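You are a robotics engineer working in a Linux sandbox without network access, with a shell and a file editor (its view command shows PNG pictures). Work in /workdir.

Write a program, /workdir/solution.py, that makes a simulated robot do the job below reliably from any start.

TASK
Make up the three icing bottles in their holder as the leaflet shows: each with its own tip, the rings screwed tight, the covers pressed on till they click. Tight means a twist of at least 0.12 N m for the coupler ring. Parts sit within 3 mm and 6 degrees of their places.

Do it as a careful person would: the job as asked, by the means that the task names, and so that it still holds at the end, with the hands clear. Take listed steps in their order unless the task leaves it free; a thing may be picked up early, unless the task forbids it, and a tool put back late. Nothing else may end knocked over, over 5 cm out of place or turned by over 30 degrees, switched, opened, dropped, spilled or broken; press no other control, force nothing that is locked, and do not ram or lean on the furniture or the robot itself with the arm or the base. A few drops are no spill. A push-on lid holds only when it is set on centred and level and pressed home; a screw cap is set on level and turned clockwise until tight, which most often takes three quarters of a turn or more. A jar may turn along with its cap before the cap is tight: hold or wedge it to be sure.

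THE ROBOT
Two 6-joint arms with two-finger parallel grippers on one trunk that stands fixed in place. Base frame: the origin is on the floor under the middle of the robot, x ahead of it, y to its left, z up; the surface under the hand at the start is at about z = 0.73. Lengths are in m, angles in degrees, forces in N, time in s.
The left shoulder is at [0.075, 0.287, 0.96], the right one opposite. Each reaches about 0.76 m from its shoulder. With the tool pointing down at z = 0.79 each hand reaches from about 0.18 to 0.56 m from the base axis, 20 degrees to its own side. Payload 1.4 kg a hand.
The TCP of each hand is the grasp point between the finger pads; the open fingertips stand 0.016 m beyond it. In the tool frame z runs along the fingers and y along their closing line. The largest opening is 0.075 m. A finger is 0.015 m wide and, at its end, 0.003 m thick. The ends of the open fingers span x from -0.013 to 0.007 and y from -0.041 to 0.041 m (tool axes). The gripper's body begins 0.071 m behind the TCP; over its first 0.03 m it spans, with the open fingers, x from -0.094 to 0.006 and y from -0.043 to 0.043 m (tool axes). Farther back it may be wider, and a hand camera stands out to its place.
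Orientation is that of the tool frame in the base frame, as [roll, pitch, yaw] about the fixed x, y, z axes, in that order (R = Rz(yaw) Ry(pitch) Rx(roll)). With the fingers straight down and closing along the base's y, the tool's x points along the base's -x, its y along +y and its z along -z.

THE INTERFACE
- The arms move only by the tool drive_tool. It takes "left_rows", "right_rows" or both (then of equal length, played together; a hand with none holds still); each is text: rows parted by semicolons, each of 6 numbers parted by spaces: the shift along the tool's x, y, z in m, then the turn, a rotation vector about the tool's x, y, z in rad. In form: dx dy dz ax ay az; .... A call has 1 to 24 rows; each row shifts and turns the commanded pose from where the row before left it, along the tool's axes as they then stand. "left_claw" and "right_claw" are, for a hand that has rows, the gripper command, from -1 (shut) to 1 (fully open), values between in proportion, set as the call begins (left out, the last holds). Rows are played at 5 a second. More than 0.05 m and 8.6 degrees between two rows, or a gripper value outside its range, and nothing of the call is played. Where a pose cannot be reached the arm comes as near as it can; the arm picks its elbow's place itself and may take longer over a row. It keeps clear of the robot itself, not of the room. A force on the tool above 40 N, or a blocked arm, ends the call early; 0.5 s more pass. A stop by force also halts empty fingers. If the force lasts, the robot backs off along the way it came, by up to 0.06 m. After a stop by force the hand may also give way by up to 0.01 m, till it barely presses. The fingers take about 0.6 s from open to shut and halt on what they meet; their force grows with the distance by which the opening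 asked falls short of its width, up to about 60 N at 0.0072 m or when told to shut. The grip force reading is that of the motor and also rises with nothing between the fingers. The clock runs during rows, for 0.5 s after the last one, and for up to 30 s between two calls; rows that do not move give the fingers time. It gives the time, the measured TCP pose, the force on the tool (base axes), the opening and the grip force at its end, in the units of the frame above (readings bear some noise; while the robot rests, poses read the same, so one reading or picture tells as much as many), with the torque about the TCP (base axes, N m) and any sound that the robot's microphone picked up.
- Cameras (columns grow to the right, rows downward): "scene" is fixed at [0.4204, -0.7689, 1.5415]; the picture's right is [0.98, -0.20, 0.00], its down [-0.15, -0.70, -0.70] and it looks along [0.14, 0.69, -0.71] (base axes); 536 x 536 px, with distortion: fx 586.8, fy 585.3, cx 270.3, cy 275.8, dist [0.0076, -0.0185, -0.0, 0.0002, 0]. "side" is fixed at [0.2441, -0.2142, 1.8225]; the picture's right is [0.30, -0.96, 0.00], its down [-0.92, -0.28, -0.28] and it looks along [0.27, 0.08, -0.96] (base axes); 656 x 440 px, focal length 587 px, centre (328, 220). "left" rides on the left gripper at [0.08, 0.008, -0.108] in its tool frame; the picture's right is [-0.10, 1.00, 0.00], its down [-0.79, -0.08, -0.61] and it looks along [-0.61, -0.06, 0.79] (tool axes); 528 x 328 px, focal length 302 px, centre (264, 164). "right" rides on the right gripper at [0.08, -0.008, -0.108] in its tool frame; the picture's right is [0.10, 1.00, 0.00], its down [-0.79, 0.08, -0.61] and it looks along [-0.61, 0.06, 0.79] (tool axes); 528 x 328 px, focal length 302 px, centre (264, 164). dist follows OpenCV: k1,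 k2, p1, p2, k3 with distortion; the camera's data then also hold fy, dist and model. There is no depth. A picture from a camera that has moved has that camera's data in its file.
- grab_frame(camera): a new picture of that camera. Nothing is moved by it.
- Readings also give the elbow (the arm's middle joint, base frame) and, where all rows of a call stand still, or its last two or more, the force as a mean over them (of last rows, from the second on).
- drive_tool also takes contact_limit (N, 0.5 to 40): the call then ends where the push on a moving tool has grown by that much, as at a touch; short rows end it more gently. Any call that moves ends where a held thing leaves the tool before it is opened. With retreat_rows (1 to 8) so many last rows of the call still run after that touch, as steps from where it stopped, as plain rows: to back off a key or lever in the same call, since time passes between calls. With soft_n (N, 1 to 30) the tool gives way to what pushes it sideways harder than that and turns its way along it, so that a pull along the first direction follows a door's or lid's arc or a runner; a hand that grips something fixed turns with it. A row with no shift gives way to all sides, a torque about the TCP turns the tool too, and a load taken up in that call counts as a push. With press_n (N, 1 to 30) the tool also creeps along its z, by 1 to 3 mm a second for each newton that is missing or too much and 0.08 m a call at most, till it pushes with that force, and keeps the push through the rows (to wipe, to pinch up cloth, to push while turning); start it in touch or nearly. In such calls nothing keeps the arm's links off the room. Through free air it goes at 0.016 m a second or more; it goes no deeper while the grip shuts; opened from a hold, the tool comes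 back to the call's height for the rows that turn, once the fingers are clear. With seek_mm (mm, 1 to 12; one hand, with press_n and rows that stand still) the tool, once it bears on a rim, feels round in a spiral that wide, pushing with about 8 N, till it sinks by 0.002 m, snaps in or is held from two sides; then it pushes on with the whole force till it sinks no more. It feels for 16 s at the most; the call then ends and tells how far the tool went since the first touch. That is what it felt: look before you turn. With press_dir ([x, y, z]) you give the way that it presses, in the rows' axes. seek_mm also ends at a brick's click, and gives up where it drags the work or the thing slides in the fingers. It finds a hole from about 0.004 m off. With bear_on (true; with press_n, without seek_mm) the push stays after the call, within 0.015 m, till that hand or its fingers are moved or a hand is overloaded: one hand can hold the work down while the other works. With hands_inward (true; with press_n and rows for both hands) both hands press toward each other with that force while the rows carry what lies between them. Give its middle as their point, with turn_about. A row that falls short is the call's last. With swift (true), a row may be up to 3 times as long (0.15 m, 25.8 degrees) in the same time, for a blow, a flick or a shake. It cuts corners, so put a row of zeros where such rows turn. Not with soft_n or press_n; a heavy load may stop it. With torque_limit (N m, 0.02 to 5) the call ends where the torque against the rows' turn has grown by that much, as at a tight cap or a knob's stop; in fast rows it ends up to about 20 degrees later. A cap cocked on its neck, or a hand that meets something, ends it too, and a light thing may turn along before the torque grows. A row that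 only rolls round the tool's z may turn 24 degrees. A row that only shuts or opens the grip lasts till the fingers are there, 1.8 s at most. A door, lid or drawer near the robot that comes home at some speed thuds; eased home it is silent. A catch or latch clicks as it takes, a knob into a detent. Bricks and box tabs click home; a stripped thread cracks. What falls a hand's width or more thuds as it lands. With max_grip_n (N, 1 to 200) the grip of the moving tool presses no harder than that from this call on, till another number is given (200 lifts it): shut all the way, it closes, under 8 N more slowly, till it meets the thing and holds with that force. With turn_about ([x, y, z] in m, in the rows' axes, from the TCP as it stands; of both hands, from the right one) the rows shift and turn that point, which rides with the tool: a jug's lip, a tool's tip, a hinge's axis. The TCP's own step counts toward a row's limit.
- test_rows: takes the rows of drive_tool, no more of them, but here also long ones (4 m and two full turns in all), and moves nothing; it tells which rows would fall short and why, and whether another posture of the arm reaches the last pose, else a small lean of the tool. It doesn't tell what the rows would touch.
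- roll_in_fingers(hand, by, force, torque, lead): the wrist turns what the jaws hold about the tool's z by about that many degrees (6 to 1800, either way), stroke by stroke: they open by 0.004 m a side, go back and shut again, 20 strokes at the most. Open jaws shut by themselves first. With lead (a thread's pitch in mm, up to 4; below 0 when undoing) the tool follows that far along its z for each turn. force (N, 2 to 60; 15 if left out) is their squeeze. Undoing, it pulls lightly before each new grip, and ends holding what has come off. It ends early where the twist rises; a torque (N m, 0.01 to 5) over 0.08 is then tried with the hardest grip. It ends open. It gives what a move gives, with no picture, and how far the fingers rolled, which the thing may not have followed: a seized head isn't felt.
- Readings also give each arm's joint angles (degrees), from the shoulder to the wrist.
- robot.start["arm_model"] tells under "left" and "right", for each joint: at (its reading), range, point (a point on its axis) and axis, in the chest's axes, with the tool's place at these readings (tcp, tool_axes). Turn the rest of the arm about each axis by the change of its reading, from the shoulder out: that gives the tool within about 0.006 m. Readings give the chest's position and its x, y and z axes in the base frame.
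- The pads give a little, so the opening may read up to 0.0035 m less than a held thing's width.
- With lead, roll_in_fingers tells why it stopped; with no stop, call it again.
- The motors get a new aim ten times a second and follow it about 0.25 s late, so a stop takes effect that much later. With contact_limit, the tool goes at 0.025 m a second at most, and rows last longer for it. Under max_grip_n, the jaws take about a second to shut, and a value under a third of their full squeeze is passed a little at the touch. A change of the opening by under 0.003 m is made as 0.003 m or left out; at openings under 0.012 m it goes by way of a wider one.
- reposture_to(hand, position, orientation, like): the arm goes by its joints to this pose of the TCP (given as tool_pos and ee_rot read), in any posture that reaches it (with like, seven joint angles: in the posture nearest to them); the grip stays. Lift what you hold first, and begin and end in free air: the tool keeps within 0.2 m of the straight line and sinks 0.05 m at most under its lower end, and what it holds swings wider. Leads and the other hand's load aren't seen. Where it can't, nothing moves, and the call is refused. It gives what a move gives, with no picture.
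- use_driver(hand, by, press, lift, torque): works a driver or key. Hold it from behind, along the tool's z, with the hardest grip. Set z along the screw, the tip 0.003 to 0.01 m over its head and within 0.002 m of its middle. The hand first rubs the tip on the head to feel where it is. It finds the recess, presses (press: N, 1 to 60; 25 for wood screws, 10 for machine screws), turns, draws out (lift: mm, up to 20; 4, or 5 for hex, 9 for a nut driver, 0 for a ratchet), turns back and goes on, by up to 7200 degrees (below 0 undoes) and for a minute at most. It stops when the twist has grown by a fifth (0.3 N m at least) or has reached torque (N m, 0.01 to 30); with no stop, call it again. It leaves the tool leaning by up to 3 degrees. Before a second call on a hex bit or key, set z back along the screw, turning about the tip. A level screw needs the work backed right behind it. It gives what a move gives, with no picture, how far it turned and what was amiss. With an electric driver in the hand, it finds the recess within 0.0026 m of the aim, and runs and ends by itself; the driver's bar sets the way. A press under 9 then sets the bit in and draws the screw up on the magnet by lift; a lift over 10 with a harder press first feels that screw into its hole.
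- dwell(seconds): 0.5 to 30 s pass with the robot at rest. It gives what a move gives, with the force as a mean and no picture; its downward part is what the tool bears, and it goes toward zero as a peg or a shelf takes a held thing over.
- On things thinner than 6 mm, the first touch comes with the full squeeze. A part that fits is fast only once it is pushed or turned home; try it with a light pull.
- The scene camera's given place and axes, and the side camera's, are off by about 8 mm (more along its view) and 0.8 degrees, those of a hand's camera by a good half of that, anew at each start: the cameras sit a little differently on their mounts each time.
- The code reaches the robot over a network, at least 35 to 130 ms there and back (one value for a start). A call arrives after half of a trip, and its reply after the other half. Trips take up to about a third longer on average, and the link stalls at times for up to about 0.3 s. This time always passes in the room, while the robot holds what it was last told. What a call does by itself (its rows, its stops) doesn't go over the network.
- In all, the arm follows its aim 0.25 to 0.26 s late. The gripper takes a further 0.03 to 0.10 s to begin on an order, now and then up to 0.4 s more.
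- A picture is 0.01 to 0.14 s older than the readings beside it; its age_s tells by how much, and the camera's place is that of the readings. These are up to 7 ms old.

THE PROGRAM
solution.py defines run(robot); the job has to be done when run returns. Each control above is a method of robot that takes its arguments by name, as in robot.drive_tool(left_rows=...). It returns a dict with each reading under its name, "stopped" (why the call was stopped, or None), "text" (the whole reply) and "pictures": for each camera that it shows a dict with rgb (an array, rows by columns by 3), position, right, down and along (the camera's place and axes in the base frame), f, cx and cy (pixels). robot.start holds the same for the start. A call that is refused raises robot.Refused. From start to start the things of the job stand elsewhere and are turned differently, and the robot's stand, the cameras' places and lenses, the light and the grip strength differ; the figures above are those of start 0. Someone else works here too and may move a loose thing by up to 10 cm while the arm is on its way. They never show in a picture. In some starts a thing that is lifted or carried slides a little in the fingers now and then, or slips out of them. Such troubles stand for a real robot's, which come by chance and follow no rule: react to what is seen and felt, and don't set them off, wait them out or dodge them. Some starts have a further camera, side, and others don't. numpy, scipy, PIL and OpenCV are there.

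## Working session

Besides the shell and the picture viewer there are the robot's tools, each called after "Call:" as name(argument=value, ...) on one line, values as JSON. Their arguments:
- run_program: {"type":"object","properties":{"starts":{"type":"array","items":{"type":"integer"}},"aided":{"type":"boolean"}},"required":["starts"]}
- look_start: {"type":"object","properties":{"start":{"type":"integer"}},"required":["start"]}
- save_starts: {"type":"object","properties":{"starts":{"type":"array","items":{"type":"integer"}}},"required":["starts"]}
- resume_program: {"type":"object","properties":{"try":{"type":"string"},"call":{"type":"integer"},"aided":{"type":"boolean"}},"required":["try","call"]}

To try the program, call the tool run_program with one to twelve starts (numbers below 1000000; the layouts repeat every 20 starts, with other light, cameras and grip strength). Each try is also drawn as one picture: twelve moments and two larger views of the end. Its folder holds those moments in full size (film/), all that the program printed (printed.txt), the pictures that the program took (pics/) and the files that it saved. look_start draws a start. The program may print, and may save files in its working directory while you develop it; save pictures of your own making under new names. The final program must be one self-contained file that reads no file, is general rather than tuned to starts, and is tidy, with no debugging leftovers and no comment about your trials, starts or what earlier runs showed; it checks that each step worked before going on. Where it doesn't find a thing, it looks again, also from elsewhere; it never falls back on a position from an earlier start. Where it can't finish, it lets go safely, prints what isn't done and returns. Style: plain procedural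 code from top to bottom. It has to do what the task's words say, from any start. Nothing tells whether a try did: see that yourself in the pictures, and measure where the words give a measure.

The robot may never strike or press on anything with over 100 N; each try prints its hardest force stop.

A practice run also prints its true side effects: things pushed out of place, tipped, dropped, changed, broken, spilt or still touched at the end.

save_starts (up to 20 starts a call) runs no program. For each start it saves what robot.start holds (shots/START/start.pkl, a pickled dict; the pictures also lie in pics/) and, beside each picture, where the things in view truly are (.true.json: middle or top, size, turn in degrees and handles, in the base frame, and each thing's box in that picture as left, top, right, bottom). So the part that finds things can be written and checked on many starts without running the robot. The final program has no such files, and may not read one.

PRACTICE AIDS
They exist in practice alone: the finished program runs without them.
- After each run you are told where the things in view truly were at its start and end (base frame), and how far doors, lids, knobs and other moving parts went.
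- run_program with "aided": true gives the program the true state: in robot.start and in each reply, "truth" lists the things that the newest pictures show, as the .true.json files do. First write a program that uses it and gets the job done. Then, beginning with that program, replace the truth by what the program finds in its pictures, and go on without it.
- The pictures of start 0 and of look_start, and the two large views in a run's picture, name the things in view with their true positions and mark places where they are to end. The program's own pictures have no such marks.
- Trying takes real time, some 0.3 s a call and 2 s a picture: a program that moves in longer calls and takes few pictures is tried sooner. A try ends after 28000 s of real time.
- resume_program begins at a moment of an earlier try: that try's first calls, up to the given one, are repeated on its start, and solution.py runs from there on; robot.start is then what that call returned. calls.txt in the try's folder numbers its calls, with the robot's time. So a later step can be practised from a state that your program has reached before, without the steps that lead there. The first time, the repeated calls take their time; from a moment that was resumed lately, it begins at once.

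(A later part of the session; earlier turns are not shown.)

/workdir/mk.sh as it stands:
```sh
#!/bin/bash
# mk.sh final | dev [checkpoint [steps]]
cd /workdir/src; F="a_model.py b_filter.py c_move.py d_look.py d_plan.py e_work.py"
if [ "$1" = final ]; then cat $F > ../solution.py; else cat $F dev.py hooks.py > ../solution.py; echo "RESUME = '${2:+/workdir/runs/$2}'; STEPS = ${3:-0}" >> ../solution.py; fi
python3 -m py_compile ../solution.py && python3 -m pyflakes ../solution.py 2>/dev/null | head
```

```bash
cd /workdir && cat src/d_plan.py src/dev.py src/hooks.py src/inject.py w/lib.py w/lg.sh w/cat.py w/pc.py
```

```text
# ---------------------------------------------------------------- keeping clear

def hand_points(width):
    """Points all over a hand at this opening, in the tool frame (m)."""
    z, share, sign, outer = grid(np.linspace(16, -60, 12), (0, 0.3, 0.6, 1), (-1, 1), (0, 1)).T
    thick = np.interp(z, (-60, -43, -11.5, 16), (27, 22, 8, 3))
    fingers = np.c_[6 + share * (0.85 * z - 26), sign * (width * 500 + outer * thick), z]
    half = max(45, width * 500 + 27)
    rack = grid(np.linspace(-94, 8, 8), np.linspace(-half, half, 9), (-52, -100))
    camera = grid((20, 45, 68, 86, 104), (-18, 0, 18), (-134, -116, -98))
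    wrist = grid((-85, -45, -5), (-40, 0, 40), (-130, -170, -210))
    return np.vstack([fingers, rack, camera, wrist]) / 1000


def other_hand(world, hand):
    return world["left" if hand["name"] == "right" else "right"]


def clearance(world, hand, points, skip=()):
    """How far a hand's points stay from the table, the things and the other hand (m)."""
    other = other_hand(world, hand)
    gaps = [points[..., 2] - TABLE]
    for thing in standing_things(world) + [other]:
        if thing["name"] not in skip:
            local = carry(inverse(where(thing)), points) * 1000
            gaps.append(-depth_inside(thing, local) / 1000 - 0.04 * (thing is other))
    return np.min(gaps, axis=(0, -1))


AMPLE, SCANT = 0.02, 0.006  # the room that a way should have, and the least that will do (m)


def leg_room(world, hand, points, leg, ends):
    """The least clearance on a straight leg, but for what is as tight at the ends of the way."""
    poses = np.array(between(*leg, 0.012, 3))
    room = clearance(world, hand, points @ poses[:, :3, :3].swapaxes(1, 2) + poses[:, None, :3, 3])
    excused = np.min([tight - 0.001 + norm(poses[:, :2, 3] - end[:2, 3]) for end, tight in ends], 0)
    worst, angles = room[room < excused].min(initial=AMPLE), hand["angles"]
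    for at in poses[::-3] if worst > SCANT else ():
        angles = solve_arm(hand, at, angles, min(40, hand["angles"][2] - 4))
        if angles is None:
            return 0
    return worst


def route(world, hand, goal):
    """Poses that lead a hand and its load to the goal by a short way with room, or None.

    The way has three straight legs: up and back from the start, across, and in to the goal.
    """
    start, points = where(hand), hand_points(hand["width"])
    if hand["held"]:
        load = MESHES[hand["held"]["kind"]][:, ::4].reshape(-1, 3) / 1000
        points = np.r_[points, carry(hand["held"]["link"], load)]
    ends = [(at, clearance(world, hand, carry(at, points))) for at in (start, goal)]
    exits = [], []
    for (end, _), found in zip(ends, exits):
        for back, lift in grid((0, 0.04, 0.1), (0, 0.02, 0.04, 0.07, 0.1, 0.13, 0.17, 0.21)):
            via = pose(carry(spun(heading(end)), (-back, 0, lift))) @ end
            found.append((via, 2 * back + lift, leg_room(world, hand, points, (end, via), ends)))
    choices = [(out + into + norm(gap(a, b)[:3]), min(first, last), a, b)
               for (a, out, first), (b, into, last) in itertools.product(*exits)]
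    best, way = SCANT, None
    for _, bound, a, b in sorted(choices, key=lambda choice: choice[0]):
        if bound > best:
            room = min(bound, leg_room(world, hand, points, (a, b), ends))
            if room > best:
                best, way = room + 0.001, [a, b, goal]
    return way


def travel(world, hand, goal):
    """Go from free air to free air, more slowly with a load."""
    recall_aim(hand)
    way = route(world, hand, goal)
    if way is not None:
        move(world, hand, way, *((0.015, 4) if hand["held"] else ()))
    if way is None or norm(gap(where(hand), goal)[:3]) > 0.03:
        raise Trouble("no free way for the " + hand["name"] + " hand")


def side(hand):
    return 1 if hand["name"] == "left" else -1


def park(world, *hands):
    """Take these hands, or both with the outer one first, out of the way."""
    both = sorted((world[name] for name in HANDS), key=lambda hand: -where(hand)[1, 3] * side(hand))
    for hand in hands or both:
        goal = tool_at((0.32, 0.37 * side(hand), 0.95), -5 * side(hand), 20)
        if norm(gap(where(hand), goal)) > 0.1:
            travel(world, hand, goal)


def watch(world, hand, point):
    """Bring a free hand's camera to where it sees a point from another side than its fellow."""
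    theirs = point - where(other_hand(world, hand)["camera"])[:3, 3]
    around = point + grid((-0.02, 0, 0.02), (-0.02, 0, 0.02), (-0.015, 0.015))
    choices = []
    for yaw, tilt, distance in grid(range(-100, 101, 15), (20, 35, 50), (0.16, 0.2, 0.25)):
        at = tool_at(point, yaw, tilt) @ pose((0.02, 0, -distance))
        if (at[1, 3] - point[1]) * side(hand) < 0.02 or at[0, 3] < 0.27:
            continue
        if clearance(world, hand, carry(at, hand_points(hand["width"]))) > 0.015:
            eye = at @ hand["camera"]["link"]
            ours = point - eye[:3, 3]
            across = abs(np.cross(ours, theirs)[2]) / norm(ours) / norm(theirs[:2])
            near = around + 0.04 * -ours / norm(ours)
            choices.append((across * np.mean(~hidden(world, eye, near)) / (0.1 + distance), at))
    for _, at in sorted(choices, key=lambda choice: -choice[0]):
        way = solve_arm(hand, at, bend=45) is not None and route(world, hand, at)
        if way:
            move(world, hand, way)
            return


# ---------------------------------------------------------------- searching

# Tool poses from which the left hand looks over the table, mirrored for the right hand:
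# position, yaw and tilt.
LOOKOUTS = [((0.34, 0.1, 0.97), -10, 22), ((0.36, 0.28, 0.94), 0, 20), ((0.4, 0.16, 0.94), 0, 20),
            ((0.46, 0.06, 0.99), -20, 20), ((0.46, 0.3, 0.97), -15, 20), ((0.28, 0.1, 0.94), 0, 0),
            ((0.3, 0.32, 0.94), 15, 0), ((0.52, 0.22, 0.97), -60, 25)]


def lookout(hand, number):
    (x, y, z), yaw, tilt = LOOKOUTS[number]
    return tool_at((x, y * side(hand), z), yaw * side(hand), tilt)


def look_for_missing(world, hand, reach):
    """Take a picture, and seek in it the things whose places are not known."""
    view = look(world, hand)[0]
    holder, board = world["holder"], world["board"]
    if not holder["known"] and find(world, view, holder, reach):
        board["link"] = board["link"] if board["known"] else where(holder)
    if holder["known"] and not board["known"] and find(world, view, board, 0.12):
        note_backgrounds(world, view)
    for thing in world["frames"]:
        if thing["kind"] in FACES and not thing["known"] and "board" in hand["camera"]["colours"]:
            find(world, view, thing, reach)


def missing(world):
    return [frame["name"] for frame in world["frames"] if not frame.get("known", True)]


def survey(world):
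    """Let each hand find its camera's mount, and then look over the table till all is found."""
    for name in HANDS:
        hand = world[name]
        y = 0.3 * side(hand)
        move(world, hand, [tool_at((0.27, y, 0.97), 0, 0), tool_at((0.25, y, 0.87), 0, -10)])
        for opening in (0.03, 0.075):
            set_jaws(world, hand, opening)
            if calibrate_camera(world, hand) < 0.4:
                raise Trouble("the " + name + " camera does not show its fingers")
        move(world, hand, [tool_at((0.3, y, 0.97), 0, 10)])
    for numbers in ((0, 1, 2), (3, 4), (5, 6, 7)):
        for name in HANDS:
            for number in numbers:
                travel(world, world[name], lookout(world[name], number))
                look_for_missing(world, world[name], 0.45)
            park(world, world[name])
        if not missing(world):
            return
    raise NotFound("not found: " + ", ".join(missing(world)))


def search(world, thing):
    """Look for a lost thing from one lookout after another, the nearest first and ever wider.

    It may have fallen over, and from one side alone that is not always plain.
    """
    thing["rests"] = RESTS[thing["kind"]]
    spots = [(world[name], lookout(world[name], number))
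             for name in HANDS for number in range(len(LOOKOUTS))]
    spots.sort(key=lambda spot: norm(gap(spot[1] @ pose((-0.08, 0, 0.25)), where(thing))[:2]))
    for tries, (hand, at) in enumerate(spots + spots[:8]):
        other = other_hand(world, hand)
        park(world, other)
        travel(world, hand, at)
        look_for_missing(world, hand, 0.15 + 0.05 * tries)
        if thing["known"]:
            watch(world, other, where(thing)[:3, 3])
            view, fits = look(world, other)
            share = fits.get(thing["name"], (1,))[0]
            if find(world, view, thing, 0.02, share) or share > 0.4:
                return
            thing["known"] = False
    raise NotFound("not found: " + thing["name"])


# ---- development hooks
import pickle, time, os
np.set_printoptions(linewidth=200, suppress=True, precision=1)
DEV = {"f": None, "n": 0, "truth": None, "views": [], "clock": 0, "world": None}
def log(*a):
    if DEV["f"] is None: DEV["f"] = open("log.txt", "w")
    print("[%d %.0fs]" % (DEV["n"], DEV["clock"]), *a, file=DEV["f"], flush=True)
def mm(v): return np.round(np.asarray(v) * 1000, 1)
def tw(t): return "%s %s" % (mm(t[:3]), np.round(np.degrees(t[3:]), 1))
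def show(a): return "%s yaw %.1f lean %.1f" % (mm(a[:3, 3]), heading(a), lean(a))
class Spy:
    def __init__(s, robot): s.r = robot; s.start = robot.start; s.Refused = robot.Refused; DEV["truth"] = robot.start.get("truth")
    def __getattr__(s, k):
        def call(**kw):
            DEV["n"] += 1
            r = getattr(s.r, k)(**kw)
            DEV["clock"] = r.get("clock", DEV["clock"]); DEV["reply"] = r
            if r.get("truth"): DEV["truth"] = r["truth"]
            extra = [l for l in r["text"].split("\n") if not l.startswith(("left_", "right_", "chest", "clock", "taken", "stops so far", "left joints", "right joints"))]
            if extra or r["stopped"]: log("REPLY", k, r["stopped"], extra)
            return r
        return call
def overlay(world, view, k=2):
    im = cv2.resize(view["image"].clip(0, 255).astype(np.uint8), None, fx=k, fy=k, interpolation=cv2.INTER_CUBIC)
    eye = where(view["camera"])
    for t in known_things(world) + [view["camera"]["parent"]]:
        for u in project(view, eye, carry(where(t), visible_outline(world, view, t)[0])):
            cv2.circle(im, (int(round((u[0] + .5) * k - .5)), int(round((u[1] + .5) * k - .5))), 1 if k > 2 else 0, (255, 0, 0) if t["kind"] != "hand" else (0, 255, 255), -1)
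    return im[::-1, ::-1]
def save_view(world, view, tag=""):
    os.makedirs("ov", exist_ok=True)
    cv2.imwrite("ov/%04d_%s_%s.jpg" % (DEV["n"], view["camera"]["name"][0], tag), overlay(world, view)[:, :, ::-1], [cv2.IMWRITE_JPEG_QUALITY, 92, cv2.IMWRITE_JPEG_SAMPLING_FACTOR, cv2.IMWRITE_JPEG_SAMPLING_FACTOR_444])
def truth_near(thing):
    word = {"holder": "holder", "bottle": "icing bottle", "tip": "piping", "ring": "ring", "cover": "cover", "board": "board"}[thing["kind"]]
    c = carry(where(thing), UP * {"holder": .023, "bottle": .0555, "tip": .021, "ring": .008, "cover": .01, "board": .004}[thing["kind"]])
    T = [t for t in DEV["truth"] or [] if word in t["name"]]
    if not T: return "no truth"
    t = min(T, key=lambda t: norm(np.array(t["centre"]) - c))
    return "est %s lean %.1f | true %s yaw %s tilt %s" % (mm(c), lean(where(thing)), t["centre"], t["yaw"], t["tilt"])
def things_from_truth(world, truth):
    count = {}
    for t in truth:
        n = t["name"]; kind = [k for w, k in (("holder", "holder"), ("board", "board"), ("icing", "bottle"), ("piping", "tip"), ("ring", "ring"), ("cover", "cover")) if w in n][0]
        count[kind] = count.get(kind, 0) + 1
        name = kind if kind in ("holder", "board") else n.split()[0] + " " + kind if kind in ("bottle", "tip") else "%s %d" % (kind, count[kind])
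        world[name] = add_frame(world, spread((.5, .5, .1), (.05, .05, .3 if kind in ("bottle", "holder", "board") else 0)), kind=kind, name=name, parent=None, known=True,
                                link=pose([*t["centre"][:2], t["foot_top_z"][0]]) @ spun(t["yaw"] + 90))

import copy, traceback
def short(n): return "".join(x[0] for x in n.split()) if " " in n else n[:2]
def st(h, goal=None):
    r = DEV["reply"]
    return "%s at %s %s lag %s F %s w %.1f g %s" % (h["name"], show(where(h)), "" if goal is None else "miss " + tw(gap(where(h), goal)), tw(gap(h["read"], h["aim"])), r.get(h["name"] + "_ft_force"), h["width"] * 1000, r.get(h["name"] + "_finger_force"))
def rel_truth(world, thing):
    """estimate against truth, both in the holder's frame"""
    word = {"holder": "holder", "bottle": "icing bottle", "tip": "piping", "ring": "ring", "cover": "cover", "board": "board"}[thing["kind"]]
    c = carry(where(thing), UP * {"holder": .023, "bottle": .0555, "tip": .021, "ring": .008, "cover": .01, "board": .004}[thing["kind"]])
    for t in DEV["truth"] or []:
        if "holder" in t["name"]: DEV["H"] = pose((*t["centre"][:2], .738)) @ spun(t["yaw"] + 90)
    T = [t for t in DEV["truth"] or [] if word in t["name"]]
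    if "H" in DEV and world["holder"]["known"]: c = carry(DEV["H"] @ inverse(where(world["holder"])), c)
    if not T: return "%s est %s lean %.1f" % (short(thing["name"]), mm(c), lean(where(thing)))
    t = min(T, key=lambda t: norm(np.array(t["centre"]) - c))
    return "%s est %s lean %.1f true-est %s yaw %s tilt %s" % (short(thing["name"]), mm(c), lean(where(thing)), mm(np.array(t["centre"]) - c), t["yaw"], t["tilt"])
def dump(world): return {k: v for k, v in world.items() if k != "robot"}
_look = look
def look(world, hand):
    before = where(hand); t = time.time(); pre = copy.deepcopy(dump(world)); tag = traceback.extract_stack(limit=2)[0].name
    if tag == "line_up": tag = traceback.extract_stack(limit=3)[0].name
    if tag == "<genexpr>": tag = traceback.extract_stack(limit=4)[0].name
    view, s = _look(world, hand)
    log("look", tag, hand["name"], tw(gap(before, where(hand))), " ".join("%s:%d" % (short(k), v[0] * 100) for k, v in s.items()), "%.1fs" % (time.time() - t))
    if DEV.get("thing") and DEV["thing"]["known"]: log("  ", rel_truth(world, DEV["thing"]))
    os.makedirs("st", exist_ok=True); pickle.dump((pre, DEV["reply"]), open("st/%04d.pkl" % DEV["n"], "wb"))
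    save_view(world, view, tag); return view, s
def wrap(name, after):
    inner = globals()[name]
    def outer(*a, **k):
        n = DEV["n"]; r = inner(*a, **k); text = after(r, *a, **k)
        if text: log(name, "(%d)" % (DEV["n"] - n), text)
        return r
    globals()[name] = outer
wrap("find", lambda r, w, v, t, reach, beat=0: (r or beat) and "%s beat %.2f -> %s %s" % (t["name"], beat, r and "%.2f" % r[t["name"]][0], rel_truth(w, t)))
wrap("settle", lambda r, w, h, g, *a: st(h, g))
wrap("lower", lambda r, w, h, g, *a: "bearing %.1f " % (bearing(h) * 1000) + st(h, g))
wrap("plan_carry", lambda r, w, t, *a: "%s %s" % (t["name"], r and (r[0]["name"], show(r[1]), r[2])))
wrap("plan_rescue", lambda r, w, t: "%s at %s: %s hold %d %s" % (t["name"], show(where(t)), r[0]["name"], r[2], show(r[1])))
wrap("plan_set_down", lambda r, w, h: "%s load %s" % (show(r), show(r @ h["held"]["link"])))
wrap("search", lambda r, w, t: rel_truth(w, t))
wrap("plan_strokes", lambda r, w, t: "%s %s %s..%s" % (r[0]["name"], r[1], r[2][0], r[2][-1]))
wrap("move", lambda r, w, h, goals, *a, **k: k.get("push") and "push %s Mz %.2f " % (k["push"], h["torque"]) + st(h, goals[-1]))
wrap("set_jaws", lambda r, w, h, o, *a: o == 0 and st(h))
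wrap("watch", lambda r, w, h, p: show(where(h)))
wrap("calibrate_camera", lambda r, w, h: "%.2f %s" % (r, tw(gap(h["mount"], h["camera"]["link"]))))
wrap("check_seated", lambda r, w, h, t: "%s %s" % (t["name"], tw(gap(seat_pose(t), where(t)))))
wrap("is_on", lambda r, t, d, l, h: d > 0.0045 and "%s %s %s" % (t["name"], r, tw(gap(seat_pose(t), where(t)))))
wrap("twist_tight", lambda r, w, h, t, tilt, f: "%s friction %.2f height %.1f" % (r, f, t["link"][2, 3] * 1000))
wrap("play", lambda r, w, h, aims, **k: len(aims) == 24 and "max_grip_n" in k and "press %d clicks %d %s" % (k["max_grip_n"] - 10, w["clicks"], st(h)))
_recall = recall_aim
def recall_aim(h):
    a = h["aim"]; _recall(h)
    if a is not h["aim"]: log("recall", h["name"], tw(gap(a, h["aim"])))
wrap("free_hands", lambda r, w: "done")
def _trouble(self, *a): Exception.__init__(self, *a); log("TROUBLE", *a)
Trouble.__init__ = _trouble
_fit_part = fit_part
def fit_part(world, thing):
    DEV["thing"] = thing
    pickle.dump((dump(world), DEV["n"], world.get("steps")), open("cp_%04d.pkl" % DEV["n"], "wb")); log("PART", thing["name"], "cp", DEV["n"])
    _fit_part(world, thing)
_list_parts = list_parts
def list_parts(world):
    if "steps" not in world: world["steps"] = _list_parts(world)
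    return world["steps"]
_run = run
def run(robot):
    global new_world, survey
    if RESUME:
        world, DEV["n"], _ = pickle.load(open(RESUME, "rb")); spy = Spy(robot); world["robot"] = spy
        for f in world["frames"]: f.setdefault("rests", [0])
        new_world = lambda robot: world; survey = lambda world: None
        if STEPS: del world["steps"][STEPS:]
        _run(spy)
    else:
        _run(Spy(robot))
    log("END")

# ---- fault injection (development only): parts are let fall, some of them aslant
FAULT = {"rng": None, "done": set(), "grips": {}, "puts": {}}
DROP_P = {"bottle": 0.25, "tip": 0.12, "ring": 0.4, "cover": 0.4}
PLAIN = (0.2825, 0.4914)
def mark(world): return abs(world["robot"].start["pictures"]["scene"]["position"][0])
def plain(world): return any(abs(mark(world) - x) < 1e-4 for x in PLAIN)
def rng(world):
    if FAULT["rng"] is None: FAULT["rng"] = np.random.default_rng(int(mark(world) * 1e4))
    return FAULT["rng"]
def chance(world, key, p):
    if key in FAULT["done"] or RESUME or plain(world): return False
    FAULT["done"].add(key); hit = rng(world).random() < p
    if hit: log("FAULT", *key)
    return hit
_take = take
def take(world, hand, thing, grip, hold=0):
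    _take(world, hand, thing, grip, hold)
    FAULT["grips"][thing["name"]] = hand, grip
    if chance(world, ("drop", thing["name"]), DROP_P[thing["kind"]]):
        goal = raised(where(hand), rng(world).uniform(0.02, 0.05))
        move(world, hand, [goal], 0.012)
        for _ in range(6):
            turn = pose(turn=np.r_[rng(world).uniform(-0.7, 0.7, 2), 0])
            points = carry(goal @ turn, hand_points(0.06))
            if clearance(world, hand, points) > 0.01 and solve_arm(hand, goal @ turn, bend=40) is not None:
                move(world, hand, [goal @ turn]); break
        hand["held"] = None
        set_jaws(world, hand, hand["width"] + 0.012)
        take_readings(world, world["robot"].dwell(seconds=1))
        move(world, hand, [raised(goal, 0.03)], 0.012)
        hand["held"] = thing
        set_jaws(world, hand, 0, 10)
        log("FAULT not noticed")
_let_go = let_go
def let_go(world, hand, parent, link):
    FAULT["puts"][hand["held"]["name"]] = where(hand); _let_go(world, hand, parent, link)
_fp = fit_part
def fit_part(world, thing):
    if thing["kind"] == "ring" and chance(world, ("untip", thing["name"]), 0.1):
        tip = thing["seat"]["tip"]; park(world); hand, grip = FAULT["grips"][tip["name"]]
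        _take(world, hand, tip, FAULT["puts"][tip["name"]])
        travel(world, hand, raised(grip, 0.02)); lower(world, hand, touching(hand, grip)); _let_go(world, hand, None, where(tip)); park(world)
        attach(world, tip, tip["seat"]["parent"], tip["seat"]["link"], spread(.5, 1))
    _fp(world, thing)
_sd, _ph = screw_down, press_home
def screw_down(world, ring):
    if plain(world): _sd(world, ring)
def press_home(world, cover):
    if plain(world): _ph(world, cover)
import sys,glob,pickle,copy
src="".join(open('/workdir/src/'+f).read() for f in ("a_model.py","b_filter.py","c_move.py","d_look.py","d_plan.py","e_work.py","dev.py"))
exec(src)
def load(run,n):
    d=sorted(glob.glob('/workdir/runs/%s*'%run))[0]
    w,r=pickle.load(open('%s/st/%04d.pkl'%(d,n),'rb'))
    name=list(r['pictures'])[0]; pic=r['pictures'][name]; hand=w[name]
    hand["read"]=camera_pose(pic)@inverse(hand["mount"]); DEV["truth"]=r.get("truth")
    return w,hand,make_view(pic,hand["camera"]),r
def free(w,hand,mm_=6,deg=2):
    s=hand["slots"][-6:]; w["doubt"][s,s]+=spread(mm_,deg)
class Fake:
    def __init__(s): s.reply=None
    def grab_frame(s,camera): return s.reply
def step(world,f):
    """put the recorded readings and picture of file f into world; gives the hand"""
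    w,r=pickle.load(open(f,'rb')); rep={}
    for n in HANDS:
        h=w[n]; rep[n+"_tool_pos"]=h["read"][:3,3]; rep[n+"_ee_rot"]=Rotation.from_matrix(h["read"][:3,:3]).as_euler("xyz",degrees=True)
        rep[n+"_joint angles"]=np.insert(h["angles"],2,0); rep[n+"_width"]=h["width"]; rep[n+"_ft_force"]=h["force"]; rep[n+"_moment"]=np.zeros(3)
    rep["text"]=""; world.setdefault("clicks",0)
    take_readings(world,rep); world["robot"]=Fake(); world["robot"].reply=r; DEV["truth"]=r.get("truth")
    return world[list(r["pictures"])[0]]
def json_truth():
    T = [("marble bottle holder", .532, .035, -90), ("bottle board", .522, .035, -90), ("pink icing bottle", .582, .335, -84), ("green icing bottle", .542, .235, -99), ("yellow icing bottle", .472, .335, -76),
         ("gold piping tip", .597, -.15, -90), ("black piping tip", .522, -.15, -90), ("silver piping tip", .447, -.15, -90)] + [(n, x, y, -90) for n, y in (("coupler ring", -.22), ("tip cover", -.285)) for x in (.447, .522, .597)]
    return [dict(name=n, centre=[x, y, 0], yaw=a, foot_top_z=[.73 if "board" in n else .738]) for n, x, y, a in T]

def add_things(world):
    names = ["board", "holder"] + [f"{kind} {number}" for kind in ("ring", "cover") for number in "123"]
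    for colour, (finish, _) in LEAFLET.items(): names += [colour + " bottle", finish + " tip"]
    for name in names:
        kind = next(word for word in name.split() if word in BALLS)
        world[name] = add_frame(world, np.zeros(6), kind=kind, name=name, known=False, parent=None, link=pose((0.5, 0, TABLE)))
    return names
def short(n): return "".join(x[0] for x in n.split()) if " " in n else n[:2]
_load=load
def load(run,n):
    w,hand,view,r=_load(run,n)
    for f in w['frames']:
        f.setdefault('rests',[0])
        if f['kind']=='camera': f.setdefault('colours',{} if f.get('grey') is None else {'board':f['grey']})
    return w,hand,view,r
#!/bin/bash
# usage: lg.sh run [grep-regex] [from] [to]
f=$(ls -d /workdir/runs/$1* | head -1)/log.txt
awk -v a=${3:-0} -v b=${4:-99999} '{n=substr($1,2)+0; if (n>=a && n<=b) print}' $f | grep -E "${2:-.}" | sed 's/  */ /g; s/\[ /[/g; s/ [0-9]*s\]/]/; s/np.float64//g; s/\([0-9]\.[0-9][0-9][0-9][0-9]\)[0-9]*/\1/g; s/ left/ L/; s/ right/ R/' | cut -c1-${W:-200}
import sys,cv2,numpy as np,glob
# usage: cat.py run cols scale prefix...
d=glob.glob('/workdir/runs/%s*'%sys.argv[1])[0]; cols=int(sys.argv[2]); s=float(sys.argv[3])
ims=[]
for p in sys.argv[4:]:
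    f=sorted(glob.glob('%s/ov/%04d*'%(d,int(p))))[0]; im=cv2.imread(f); im=cv2.resize(im,None,fx=s,fy=s,interpolation=cv2.INTER_AREA)
    cv2.putText(im,f.split('/')[-1][:-4],(4,14),0,.5,(0,255,0),1); ims.append(im)
while len(ims)%cols: ims.append(ims[0]*0)
cv2.imwrite('/workdir/w/m.png',np.vstack([np.hstack(ims[i:i+cols]) for i in range(0,len(ims),cols)]))
import sys,glob,cv2,numpy as np,pickle
# pc.py run cols scale calls... : raw pictures from st/
d=sorted(glob.glob('/workdir/runs/%s*'%sys.argv[1]))[0]; cols=int(sys.argv[2]); s=float(sys.argv[3]); ims=[]
for n in sys.argv[4:]:
    r=pickle.load(open('%s/st/%04d.pkl'%(d,int(n)),'rb'))[1]
    im=cv2.resize(list(r['pictures'].values())[0]['rgb'][::-1,::-1,::-1],None,fx=s,fy=s,interpolation=cv2.INTER_CUBIC)
    cv2.putText(im,n,(5,18),0,0.6,(0,255,255),1); ims.append(im)
while len(ims)%cols: ims.append(0*ims[0])
cv2.imwrite('/workdir/w/m.png',np.vstack([np.hstack(ims[i:i+cols]) for i in range(0,len(ims),cols)]))
```

```bash
cd /workdir && ./mk.sh final; W=220 w/lg.sh 049_start420 . 205 300
```

```text
[208] look check_seated R [0.4 -0.1 -0.7] [0.1 0.1 -0.1] ho:71 bo:82 yb:78 bt:82 gb:77 pb:73 gt:70 1.4s
[208] bt est [532.4 -47.7 867.7] lean 0.7 true-est [-0.4 -0.3 0.3] yaw -81.0 tilt 0
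[209] look check_seated L [0.1 -0.5 0.2] [0.1 -0.1 0. ] ho:60 bo:79 r1:70 r3:59 c1:87 c3:90 yb:63 bt:77 gb:69 st:75 gt:39 2.0s
[209] bt est [532.3 -47.6 867.6] lean 0.6 true-est [-0.3 -0.4 0.4] yaw -81.0 tilt 0
[209] check_seated (2) black tip [0.3 0.5 0.5] [-0.3 0.2 -0. ]
[209] PART silver tip cp 209
[211] plan_carry (0) silver tip ('left', '[449.6 -144.2 759.9] yaw -40.0 lean 145.0', -30)
[214] find (0) silver tip beat 0.60 -> 0.68 st est [446.5 -150.2 758.9] lean 0.0 true-est [0.5 0.2 0.1] yaw -90.0 tilt 0
[214] look take L [0.6 0.9 -2. ] [0.1 0. 0. ] ho:61 bo:82 r1:74 r2:73 r3:74 c1:90 c2:90 c3:90 yb:53 st:68 gt:72 1.9s
[214] st est [446.5 -150.2 758.9] lean 0.0 true-est [0.5 0.2 0.1] yaw -90.0 tilt 0
[216] look take L [0.6 0.3 -0.8] [0. -0.1 0. ] ho:53 bo:81 r1:72 r2:65 r3:69 c1:92 c2:90 c3:91 st:69 gt:82 1.1s
[216] st est [446.3 -149.9 758.8] lean 0.0 true-est [0.7 -0.1 0.2] yaw -90.0 tilt 0
[218] settle (1) L at [448.1 -143.6 759.6] yaw -40.0 lean 145.2 miss [0.4 -0.9 0.4] [-0.1 -0.2 0. ] lag [0.2 -1.6 -1.3] [0.1 -0.1 0. ] F [-0.5, 0.2, 0.0] w 48.5 g 0.0
[219] set_jaws (1) L at [448.2 -143.8 756.9] yaw -40.1 lean 145.1 lag [0.1 -1.5 1.4] [-0.1 0.2 0.1] F [0.8, 0.1, -0.2] w 22.6 g 9.4
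[220] set_jaws (1) L at [448.2 -143.8 756.9] yaw -40.1 lean 145.1 lag [0.1 -1.5 1.4] [-0.1 0.2 0.1] F [-0.2, 0.3, 0.7] w 22.6 g 10.1
[222] look take L [-0. -0.4 -0.7] [0. -0. -0.1] ho:52 bo:81 r1:71 r3:70 c1:90 yb:60 st:72 gt:72 1.0s
[222] st est [444.7 -147.6 771.5] lean 0.6 true-est [4.3 -3.4 -0.5] yaw -72.0 tilt 1
[225] look put L [-0.9 -2.2 0.3] [0. 0. -0.1] ho:68 bo:83 r2:75 r3:68 c2:89 c3:90 yb:67 bt:83 gb:64 st:74 pb:70 1.8s
[225] st est [529.6 32.9 894.1] lean 0.6 true-est [4.4 -2.9 -0.1] yaw -62.0 tilt 1
[226] watch (1) [480.3 -89. 944.4] yaw 64.7 lean 130.4
[228] look put L [0. -0.9 0.2] [0.1 -0. -0.1] ho:65 bo:79 r2:78 r3:71 c2:89 c3:91 yb:69 bt:83 gb:59 st:69 pb:69 1.3s
[228] st est [530.3 34. 888.1] lean 0.7 true-est [4.7 -3. -0.1] yaw -62.0 tilt 1
[229] look put R [0.5 0.6 -0.5] [0. 0. -0.2] ho:62 bo:79 yb:74 bt:76 gb:73 st:54 pb:72 2.3s
[229] st est [529.6 34.3 885.2] lean 4.1 true-est [5.4 -3.3 2.8] yaw -62.0 tilt 1
[232] settle (3) L at [532.2 38.7 881.9] yaw -30.1 lean 142.4 miss [0.6 -0.1 0.9] [-0.1 -0.4 0.1] lag [2.4 -0.5 5.9] [-0.7 -0.8 0.4] F [1.9, -0.7, 0.5] w 22.6 g 9.5
[242] lower (10) bearing 16.2 L at [535.6 36.5 874.3] yaw -30.1 lean 140.9 miss [-2.8 2.1 -7.5] [0.4 1.1 0.1] lag [-8.1 3.7 -16.5] [0.9 3.1 0.1] F [-0.9, 1.0, 3.2] w 22.6 g 9.5
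[243] look put L [1. 0.3 1. ] [-0.1 -0.1 0. ] ho:64 bo:79 r2:70 r3:68 c2:90 c3:82 yb:71 bt:79 gb:62 st:86 pb:61 1.8s
[243] st est [539. 30.4 878.9] lean 2.4 true-est [2. -1.4 0.1] yaw -62.0 tilt 1
[244] look put R [0.7 0.6 -0.2] [0.1 0.1 -0. ] ho:62 bo:79 bt:75 gb:68 st:47 pb:70 5.7s
[244] st est [535.4 32.9 877.3] lean 4.6 true-est [5.6 -4.9 1.7] yaw -62.0 tilt 1
[244] is_on (0) silver tip False [2.5 -0.3 10.3] [2.9 3.1 9.4]
[246] look put L [-0.3 -0.1 -0.5] [0.1 -0. 0. ] ho:65 bo:77 r2:67 r3:67 c2:91 c3:88 yb:72 bt:84 gb:63 st:70 pb:62 1.4s
[246] st est [530.1 35.2 882. ] lean 0.8 true-est [5.9 -4.2 1. ] yaw -62.0 tilt 4
[247] look put R [0.8 0.5 -0.3] [0.1 0. -0. ] ho:62 bo:79 bt:75 gb:69 st:50 pb:73 2.0s
[247] st est [529.9 35.4 882.1] lean 0.3 true-est [6.1 -4.4 0.9] yaw -62.0 tilt 4
[249] settle (2) L at [533.9 38.4 881.9] yaw -30.0 lean 137.0 miss [-0.6 -0.4 -2. ] [0.2 0.4 -0. ] lag [1.3 -2. 3. ] [-0.6 -0.2 0.1] F [-2.6, 1.0, -0.7] w 22.6 g 9.8
[259] lower (10) bearing 18.8 L at [536.7 36.1 873.8] yaw -30.0 lean 136.5 miss [-3.3 2. -9.9] [0.4 0.9 -0. ] lag [-10.3 4.9 -19. ] [1.4 3.3 -0. ] F [-1.6, -0.5, 3.5] w 22.6 g 9.9
[260] look put L [0.6 -0.3 1.1] [-0.1 -0.1 0. ] ho:61 bo:79 r2:74 r3:67 c2:91 c3:89 yb:70 bt:80 gb:59 st:79 pb:61 1.6s
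[260] st est [535.8 31.8 879.1] lean 0.4 true-est [6.2 -4.8 0.9] yaw -62.0 tilt 4
[261] look put R [0.5 0.6 0.2] [0. 0. -0.1] ho:62 bo:80 bt:75 gb:69 st:43 pb:69 3.3s
[261] st est [535.9 31.7 878.9] lean 0.2 true-est [6.1 -4.7 1.1] yaw -62.0 tilt 4
[261] is_on (0) silver tip False [4.4 -2.6 11.9] [-0.2 -0.5 10.1]
[263] look put L [-0.2 -0.1 -0.5] [0.1 0. 0. ] ho:63 bo:79 r2:71 r3:67 c2:91 c3:88 yb:73 bt:79 gb:63 st:79 pb:61 1.5s
[263] st est [530.2 35.1 881.4] lean 1.0 true-est [5.8 -4.1 0.6] yaw -61.0 tilt 4
[264] look put R [0.6 0.4 0.2] [0. 0. -0.1] ho:62 bo:79 bt:75 gb:67 st:47 pb:74 2.2s
[264] st est [530.1 35.2 881.4] lean 0.8 true-est [5.9 -4.2 0.6] yaw -61.0 tilt 4
[264] settle (0) L at [531.4 39.2 877.4] yaw -30.1 lean 137.4 miss [-0.1 0. 1.6] [-0.5 -0.3 0. ] lag [1.7 -1.1 4.6] [-0.4 -0.3 0. ] F None w 22.6 g None
[273] lower (9) bearing 17.7 L at [534.1 37.2 873.1] yaw -30.1 lean 135.9 miss [-2.8 2. -10.1] [0.5 0.8 0.1] lag [-9.6 4.4 -17.9] [1.1 3.2 0.2] F [-3.8, 1.2, 2.6] w 22.6 g 9.3
[274] look put L [0.7 -0.3 0.9] [-0. -0.2 0. ] ho:62 bo:79 r2:67 r3:68 c2:91 c3:87 yb:71 bt:77 gb:57 st:66 pb:33 2.0s
[274] st est [533.4 32.8 878.1] lean 0.8 true-est [6.6 -4.8 0.9] yaw -61.0 tilt 2
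[275] look put R [0.5 0.5 0.3] [0.1 0.1 0.1] ho:62 bo:79 bt:76 gb:72 st:49 pb:74 4.6s
[275] st est [535.3 31.3 878. ] lean 6.6 true-est [4.7 -3.3 1. ] yaw -61.0 tilt 2
[275] is_on (0) silver tip False [1.5 -1.9 11.1] [3.6 5.2 10.7]
[277] look put L [-0.8 -0.1 -0.1] [0.2 -0. -0.1] ho:60 bo:82 r2:69 r3:65 c2:88 c3:93 yb:64 bt:81 gb:56 st:79 pb:49 1.5s
[277] st est [529.7 35. 879.9] lean 1.3 true-est [5.3 -4. 1.1] yaw -60.0 tilt 7
[278] look put R [0.6 0.5 0.3] [0.1 0.1 0. ] ho:62 bo:79 bt:76 gb:71 st:48 pb:76 2.8s
[278] st est [530. 34.8 879.8] lean 1.9 true-est [5. -3.8 1.2] yaw -60.0 tilt 7
[281] settle (3) L at [533.2 38.4 878.3] yaw -30.2 lean 128.5 miss [-0.2 0.2 -0.2] [0.1 0.3 0.2] lag [1.3 -1.2 5.3] [-0.7 -0.5 0.3] F [1.1, -0.7, -0.6] w 22.1 g 16.5
[290] lower (9) bearing 16.0 L at [536.5 36.8 872.8] yaw -30.0 lean 127.4 miss [-3.5 1.8 -10.7] [0.6 1.2 0. ] lag [-8.9 4.3 -16.2] [1.2 3.2 0. ] F [1.6, -1.5, 2.3] w 22.1 g 15.4
[291] look put L [0.3 -0.7 0.9] [-0.1 -0.1 -0. ] ho:61 bo:82 r2:72 r3:62 c2:89 yb:65 bt:83 gb:55 st:80 pb:45 2.3s
[291] st est [537.1 30.9 878.9] lean 1.5 true-est [4.9 -3.9 2.1] yaw -59.0 tilt 10
[292] look put R [0.5 0.6 0.2] [0.1 0. -0. ] ho:62 bo:79 bt:74 gb:72 st:49 pb:69 4.8s
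[292] st est [537.2 30.9 878.9] lean 1.5 true-est [4.8 -3.9 2.1] yaw -59.0 tilt 10
[292] is_on (0) silver tip False [6.1 -3.7 11.9] [-0.8 -1.6 11.2]
[292] TROUBLE the silver tip does not go onto its seat
[295] look set_down L [0.1 -0.3 -0.5] [0.1 0. -0.1] bo:83 r2:76 r3:85 c2:91 yb:63 bt:74 gb:77 st:72 1.1s
[295] st est [536. 31. 916.4] lean 0.7 true-est [5. -4. 2.6] yaw -59.0 tilt 9
[295] plan_set_down (0) [320. 150. 748.2] yaw -90.0 lean 135.0 load [320.1 142.3 731.5] yaw -49.5 lean 6.1
[298] look set_down L [0.1 -0.9 -0.3] [0. -0.3 -0.1] ho:63 bo:87 r1:54 r3:56 c1:81 c3:81 yb:56 bt:73 gb:62 st:80 1.7s
[298] st est [312.5 141.3 773.3] lean 6.7 true-est [0.5 -7.3 0.7] yaw -119.0 tilt 2
```

```bash
cd /workdir && W=220 w/lg.sh 049_start422 . 225 325
```

```text
[225] lower (9) bearing 6.9 R at [530.4 -48.4 868.3] yaw 19.9 lean 155.8 miss [-0.4 0.1 -0.8] [-0. 0. 0.1] lag [1. -2.5 -7. ] [-0.5 0.4 -0.1] F [1.2, 0.0, 1.8] w 22.9 g 15.2
[226] look put R [-0.5 0.8 -0.3] [-0. 0. 0.2] ho:64 bo:73 yb:73 bt:76 gb:66 pb:64 gt:58 1.4s
[226] bt est [532. -46.8 867.8] lean 0.4 true-est [-0. -0.2 0.2] yaw -82.0 tilt 0
[227] look put L [-0.3 -0.1 -0. ] [0. -0. -0.] ho:57 bo:85 r1:83 r2:79 c2:90 c3:93 yb:73 bt:94 gb:79 st:82 3.6s
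[227] bt est [532.1 -46.7 867.6] lean 0.2 true-est [-0.1 -0.3 0.4] yaw -82.0 tilt 0
[227] is_on (0) black tip True [0. 0.9 0.5] [0.1 -0.3 11.3]
[231] look check_seated R [0.5 -0.7 -0.7] [-0. 0. 0.] ho:60 bo:75 yb:70 bt:80 gb:66 pb:65 gt:61 1.4s
[231] bt est [532.1 -46.7 867.4] lean 0.2 true-est [-0.1 -0.3 0.6] yaw -82.0 tilt 0
[232] look check_seated L [-0.2 -0. -0. ] [0. -0. -0.1] ho:60 bo:85 r1:81 r2:79 c2:93 c3:94 yb:73 bt:82 gb:77 st:83 1.7s
[232] bt est [531.9 -46.8 867.6] lean 0.1 true-est [0.1 -0.2 0.4] yaw -82.0 tilt 0
[232] check_seated (2) black tip [-0.2 0.6 0.4] [-0.1 -0.2 0. ]
[232] PART silver tip cp 232
[234] plan_carry (0) silver tip ('left', '[444.6 -144.6 760.5] yaw -40.0 lean 150.0', -30)
[237] look take L [0.5 0.9 -2. ] [0. 0.1 -0. ] ho:76 bo:88 r1:83 r2:86 r3:82 c1:94 c2:92 c3:94 yb:73 st:70 gt:82 1.2s
[237] st est [446.7 -150. 758.8] lean 0.0 true-est [0.3 0. 0.2] yaw -90.0 tilt 0
[239] look take L [0.4 0.2 -0.7] [0. -0. -0.] ho:63 bo:87 r1:83 r2:81 r3:72 c1:95 c2:95 c3:97 yb:76 st:80 gt:86 1.2s
[239] st est [446.7 -150.2 758.8] lean 0.0 true-est [0.3 0.2 0.2] yaw -90.0 tilt 0
[243] settle (3) L at [443.8 -146. 761.5] yaw -40.3 lean 150.0 miss [0.3 1.1 -1. ] [-0.1 0.1 0.3] lag [0.1 3.2 -3. ] [0.5 0.3 0.2] F [4.2, -4.8, -1.6] w 47.4 g 0.0
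[244] set_jaws (1) L at [444. -144.8 758.6] yaw -40.3 lean 150.3 lag [-0.1 1.9 -0. ] [0.3 0.1 0.2] F [-1.3, 0.8, 0.8] w 23.3 g 6.8
[245] set_jaws (1) L at [444. -144.8 758.6] yaw -40.3 lean 150.3 lag [-0.1 1.9 -0. ] [0.3 0.1 0.2] F [0.0, 0.1, -0.3] w 22.9 g 15.3
[247] look take L [-0.1 0.2 -1. ] [0.1 0.1 -0.1] ho:63 bo:86 r1:80 r2:81 c1:92 c2:94 yb:74 st:74 gt:76 1.0s
[247] st est [443.9 -147.3 771.3] lean 1.0 true-est [5.1 -4.7 -1.3] yaw -98.0 tilt 1
[250] look put L [-1. -1.6 -0.1] [0. 0. -0.2] ho:77 bo:86 r2:80 r3:83 c1:93 c3:93 yb:73 bt:85 gb:73 st:78 pb:75 1.5s
[250] st est [528. 32.5 896.7] lean 0.5 true-est [5. -4.5 -0.7] yaw -87.0 tilt 1
[251] watch (1) [475.3 -89.8 949.2] yaw 64.8 lean 129.7
[253] look put L [-0.1 -0. 0.3] [-0. 0. -0.1] ho:80 bo:87 r2:83 r3:85 c1:93 c3:93 yb:74 bt:85 gb:70 st:83 pb:73 1.5s
[253] st est [530. 32.6 891.1] lean 0.3 true-est [5. -4.6 -1.1] yaw -87.0 tilt 1
[254] look put R [0.3 0.2 -0.3] [0. 0. -0.1] ho:53 bo:73 bt:69 gb:67 st:58 pb:62 2.1s
[254] st est [529.1 33.1 886.7] lean 4.6 true-est [5.9 -5.1 3.3] yaw -87.0 tilt 1
[257] settle (3) L at [530.3 36.9 884. ] yaw -30.0 lean 145.8 miss [0.1 -0.2 0.6] [0. 0.1 0. ] lag [1.7 0.9 5.7] [-0.3 -0.3 0.3] F [0.6, -0.9, -0.5] w 22.9 g 15.9
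[267] lower (10) bearing 17.5 L at [533.2 34. 877.3] yaw -29.9 lean 144.7 miss [-2.8 2.8 -8.7] [0.6 1. -0.1] lag [-8.1 7.7 -17.6] [1.7 3. 0.1] F [3.9, -2.1, 4.1] w 22.9 g 16.2
[268] look put L [0.6 1.3 0.1] [-0.1 -0. 0. ] ho:74 bo:87 r2:77 r3:87 c1:94 c3:88 yb:74 bt:81 gb:68 st:84 pb:71 1.6s
[268] st est [539.6 29.9 880.6] lean 6.6 true-est [2.4 -1.9 -0.6] yaw -87.0 tilt 5
[269] look put R [0.6 -0.2 -0.4] [0.1 0.1 0.1] ho:52 bo:73 bt:70 gb:67 st:58 pb:60 3.8s
[269] st est [537.1 31.7 880.5] lean 8.8 true-est [4.9 -3.7 -0.5] yaw -87.0 tilt 5
[269] is_on (0) silver tip False [2.9 -1.3 13.6] [4.5 7.2 11. ]
[271] look put L [-0. 0.6 -0.9] [0.1 0. -0. ] ho:74 bo:88 r2:79 r3:83 c1:94 c3:88 yb:78 bt:79 gb:67 st:86 pb:69 1.0s
[271] st est [530.2 34.4 882.2] lean 1.0 true-est [4.8 -3.4 -0.2] yaw -88.0 tilt 12
[272] look put R [0.7 -0.4 -0.5] [0.1 0. 0. ] ho:52 bo:73 bt:69 gb:64 st:52 pb:68 1.7s
[272] st est [530. 34.5 882.1] lean 1.6 true-est [5. -3.5 -0.1] yaw -88.0 tilt 12
[274] settle (2) L at [528.6 38.2 879. ] yaw -29.9 lean 135.4 miss [0.3 -0.4 0. ] [-0. 0.3 -0.1] lag [1.3 -0.2 5. ] [-0.1 -0.4 -0.2] F [0.5, -1.2, 0.2] w 22.9 g 15.0
[283] lower (9) bearing 18.6 L at [532.8 35.8 875.8] yaw -30.0 lean 134.3 miss [-4. 2.1 -12.8] [0.7 1.1 0.1] lag [-10. 7.6 -18.7] [2.1 3.5 0.2] F [-0.2, 0.1, 3.4] w 22.9 g 16.0
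[284] look put L [-0.4 -1.1 1.1] [-0. -0.1 -0. ] ho:75 bo:87 r2:80 r3:80 c1:93 c3:93 yb:78 bt:82 gb:66 st:82 pb:67 1.1s
[284] st est [534.9 31.3 881.2] lean 1.2 true-est [5.1 -3.3 0.8] yaw -88.0 tilt 15
[285] find (0) holder beat 0.66 -> {} ho est [532. 35. 761.] lean 0.0 true-est [0. 0. 0.] yaw -90.0 tilt 0
[285] look put R [0.6 -0.5 -0.2] [0.1 0. 0. ] ho:51 bo:73 bt:69 gb:61 st:70 pb:62 3.9s
[285] st est [535.9 31. 881.9] lean 7.3 true-est [4.1 -3. 0.1] yaw -88.0 tilt 15
[285] is_on (0) silver tip False [2.2 -2.1 14.9] [4.2 5.7 10.6]
[287] look put L [-0.6 0.2 -0.7] [0.1 -0. -0.1] ho:74 bo:88 r2:80 r3:84 c1:91 c3:95 yb:72 bt:88 gb:69 st:79 pb:59 1.1s
[287] st est [529.7 33.9 882.2] lean 1.0 true-est [4.3 -2.9 0.8] yaw -90.0 tilt 21
[288] look put R [0.6 -0.5 -0.3] [0. 0. 0.] ho:53 bo:73 bt:67 gb:60 st:68 pb:70 2.8s
[288] st est [529.1 34.3 882.2] lean 1.2 true-est [4.9 -3.3 0.8] yaw -90.0 tilt 21
[291] settle (3) L at [527.5 38.6 876.9] yaw -30.1 lean 127.1 miss [-0.1 -0.1 0.5] [0.1 -0.1 0.1] lag [1.7 1.2 5.5] [-0.5 -0.4 0.3] F [0.2, 0.0, -0.4] w 22.9 g 15.3
[299] lower (8) bearing 16.8 L at [530.1 36.8 875.3] yaw -30.0 lean 126.1 miss [-2.7 1.6 -13.9] [0.5 0.8 0. ] lag [-6.5 6.5 -16.9] [1.8 2.8 0.1] F [-0.8, 0.0, 2.7] w 22.9 g 15.7
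[300] look put L [-0.1 -0.6 1. ] [-0.1 -0.1 -0. ] ho:73 bo:88 r2:76 r3:84 c1:93 yb:73 bt:87 gb:69 st:79 pb:57 1.2s
[300] st est [532.3 33.2 882.1] lean 0.8 true-est [4.7 -3.2 0.9] yaw -90.0 tilt 23
[301] look put R [0.5 -0.5 -0.2] [0. 0. -0.] ho:54 bo:73 bt:66 gb:64 st:73 pb:67 3.2s
[301] st est [532.1 33.4 882.1] lean 0.6 true-est [4.9 -3.4 0.9] yaw -90.0 tilt 23
[301] is_on (0) silver tip False [0.9 -1.1 15. ] [-0.3 -0.8 12.6]
[303] look put L [0.3 0.9 -0.9] [0.2 -0. -0. ] ho:74 bo:88 r2:78 r3:77 c1:91 c3:96 yb:72 bt:86 gb:70 st:79 pb:56 2.3s
[303] st est [531.4 33.5 882.2] lean 0.4 true-est [4.6 -3.5 0.8] yaw -89.0 tilt 22
[304] look put R [0.7 -0.6 -0.2] [0. 0.1 0.1] ho:52 bo:73 bt:67 gb:64 st:75 pb:67 2.8s
[304] st est [531.3 33.6 882.3] lean 0.6 true-est [4.7 -3.6 0.7] yaw -89.0 tilt 22
[310] settle (6) L at [531.3 36.3 878.5] yaw -30.0 lean 126.6 miss [-0.1 -0.2 -1.1] [0.1 0.1 -0. ] lag [0.4 1.6 -1.9] [0.2 0.2 0.1] F [-1.1, 0.7, 0.0] w 22.9 g 15.2
[319] lower (9) bearing 16.5 L at [532.3 35.2 866.1] yaw -30.0 lean 126.4 miss [-1.1 0.9 -4.8] [0.1 0.3 -0. ] lag [-9.1 6.4 -16.6] [1.6 3.1 0.1] F [0.6, -0.5, 2.0] w 22.9 g 15.7
[320] look put L [0.3 0.3 1.1] [-0.1 -0.1 -0. ] ho:73 bo:87 r2:79 r3:89 c1:94 yb:73 bt:87 gb:25 st:62 pb:55 1.8s
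[320] st est [534.6 32.8 872.8] lean 0.3 true-est [5.4 -3.8 1.2] yaw -90.0 tilt 23
[321] look put R [0.6 -0.4 -0.4] [0.1 0.1 0.1] ho:52 bo:75 bt:69 gb:27 st:62 pb:67 5.9s
[321] st est [534.8 32.7 872.8] lean 0.3 true-est [5.2 -3.7 1.2] yaw -90.0 tilt 23
[321] is_on (0) silver tip False [3.4 -1.8 5.7] [-0.2 -0.5 12.6]
[321] TROUBLE the silver tip does not go onto its seat
[324] look set_down L [-0.4 0.4 -0.9] [0.1 0.1 -0. ] bo:87 r2:92 r3:86 c1:94 c3:84 yb:77 bt:86 gb:29 st:77 pb:87 1.0s
[324] st est [532.7 32.9 910.5] lean 0.5 true-est [4.3 -3.9 0.5] yaw -90.0 tilt 22
[324] plan_set_down (0) [320. 150. 748.] yaw -90.0 lean 135.0 load [321. 147.2 732.1] yaw -48.2 lean 8.5
```

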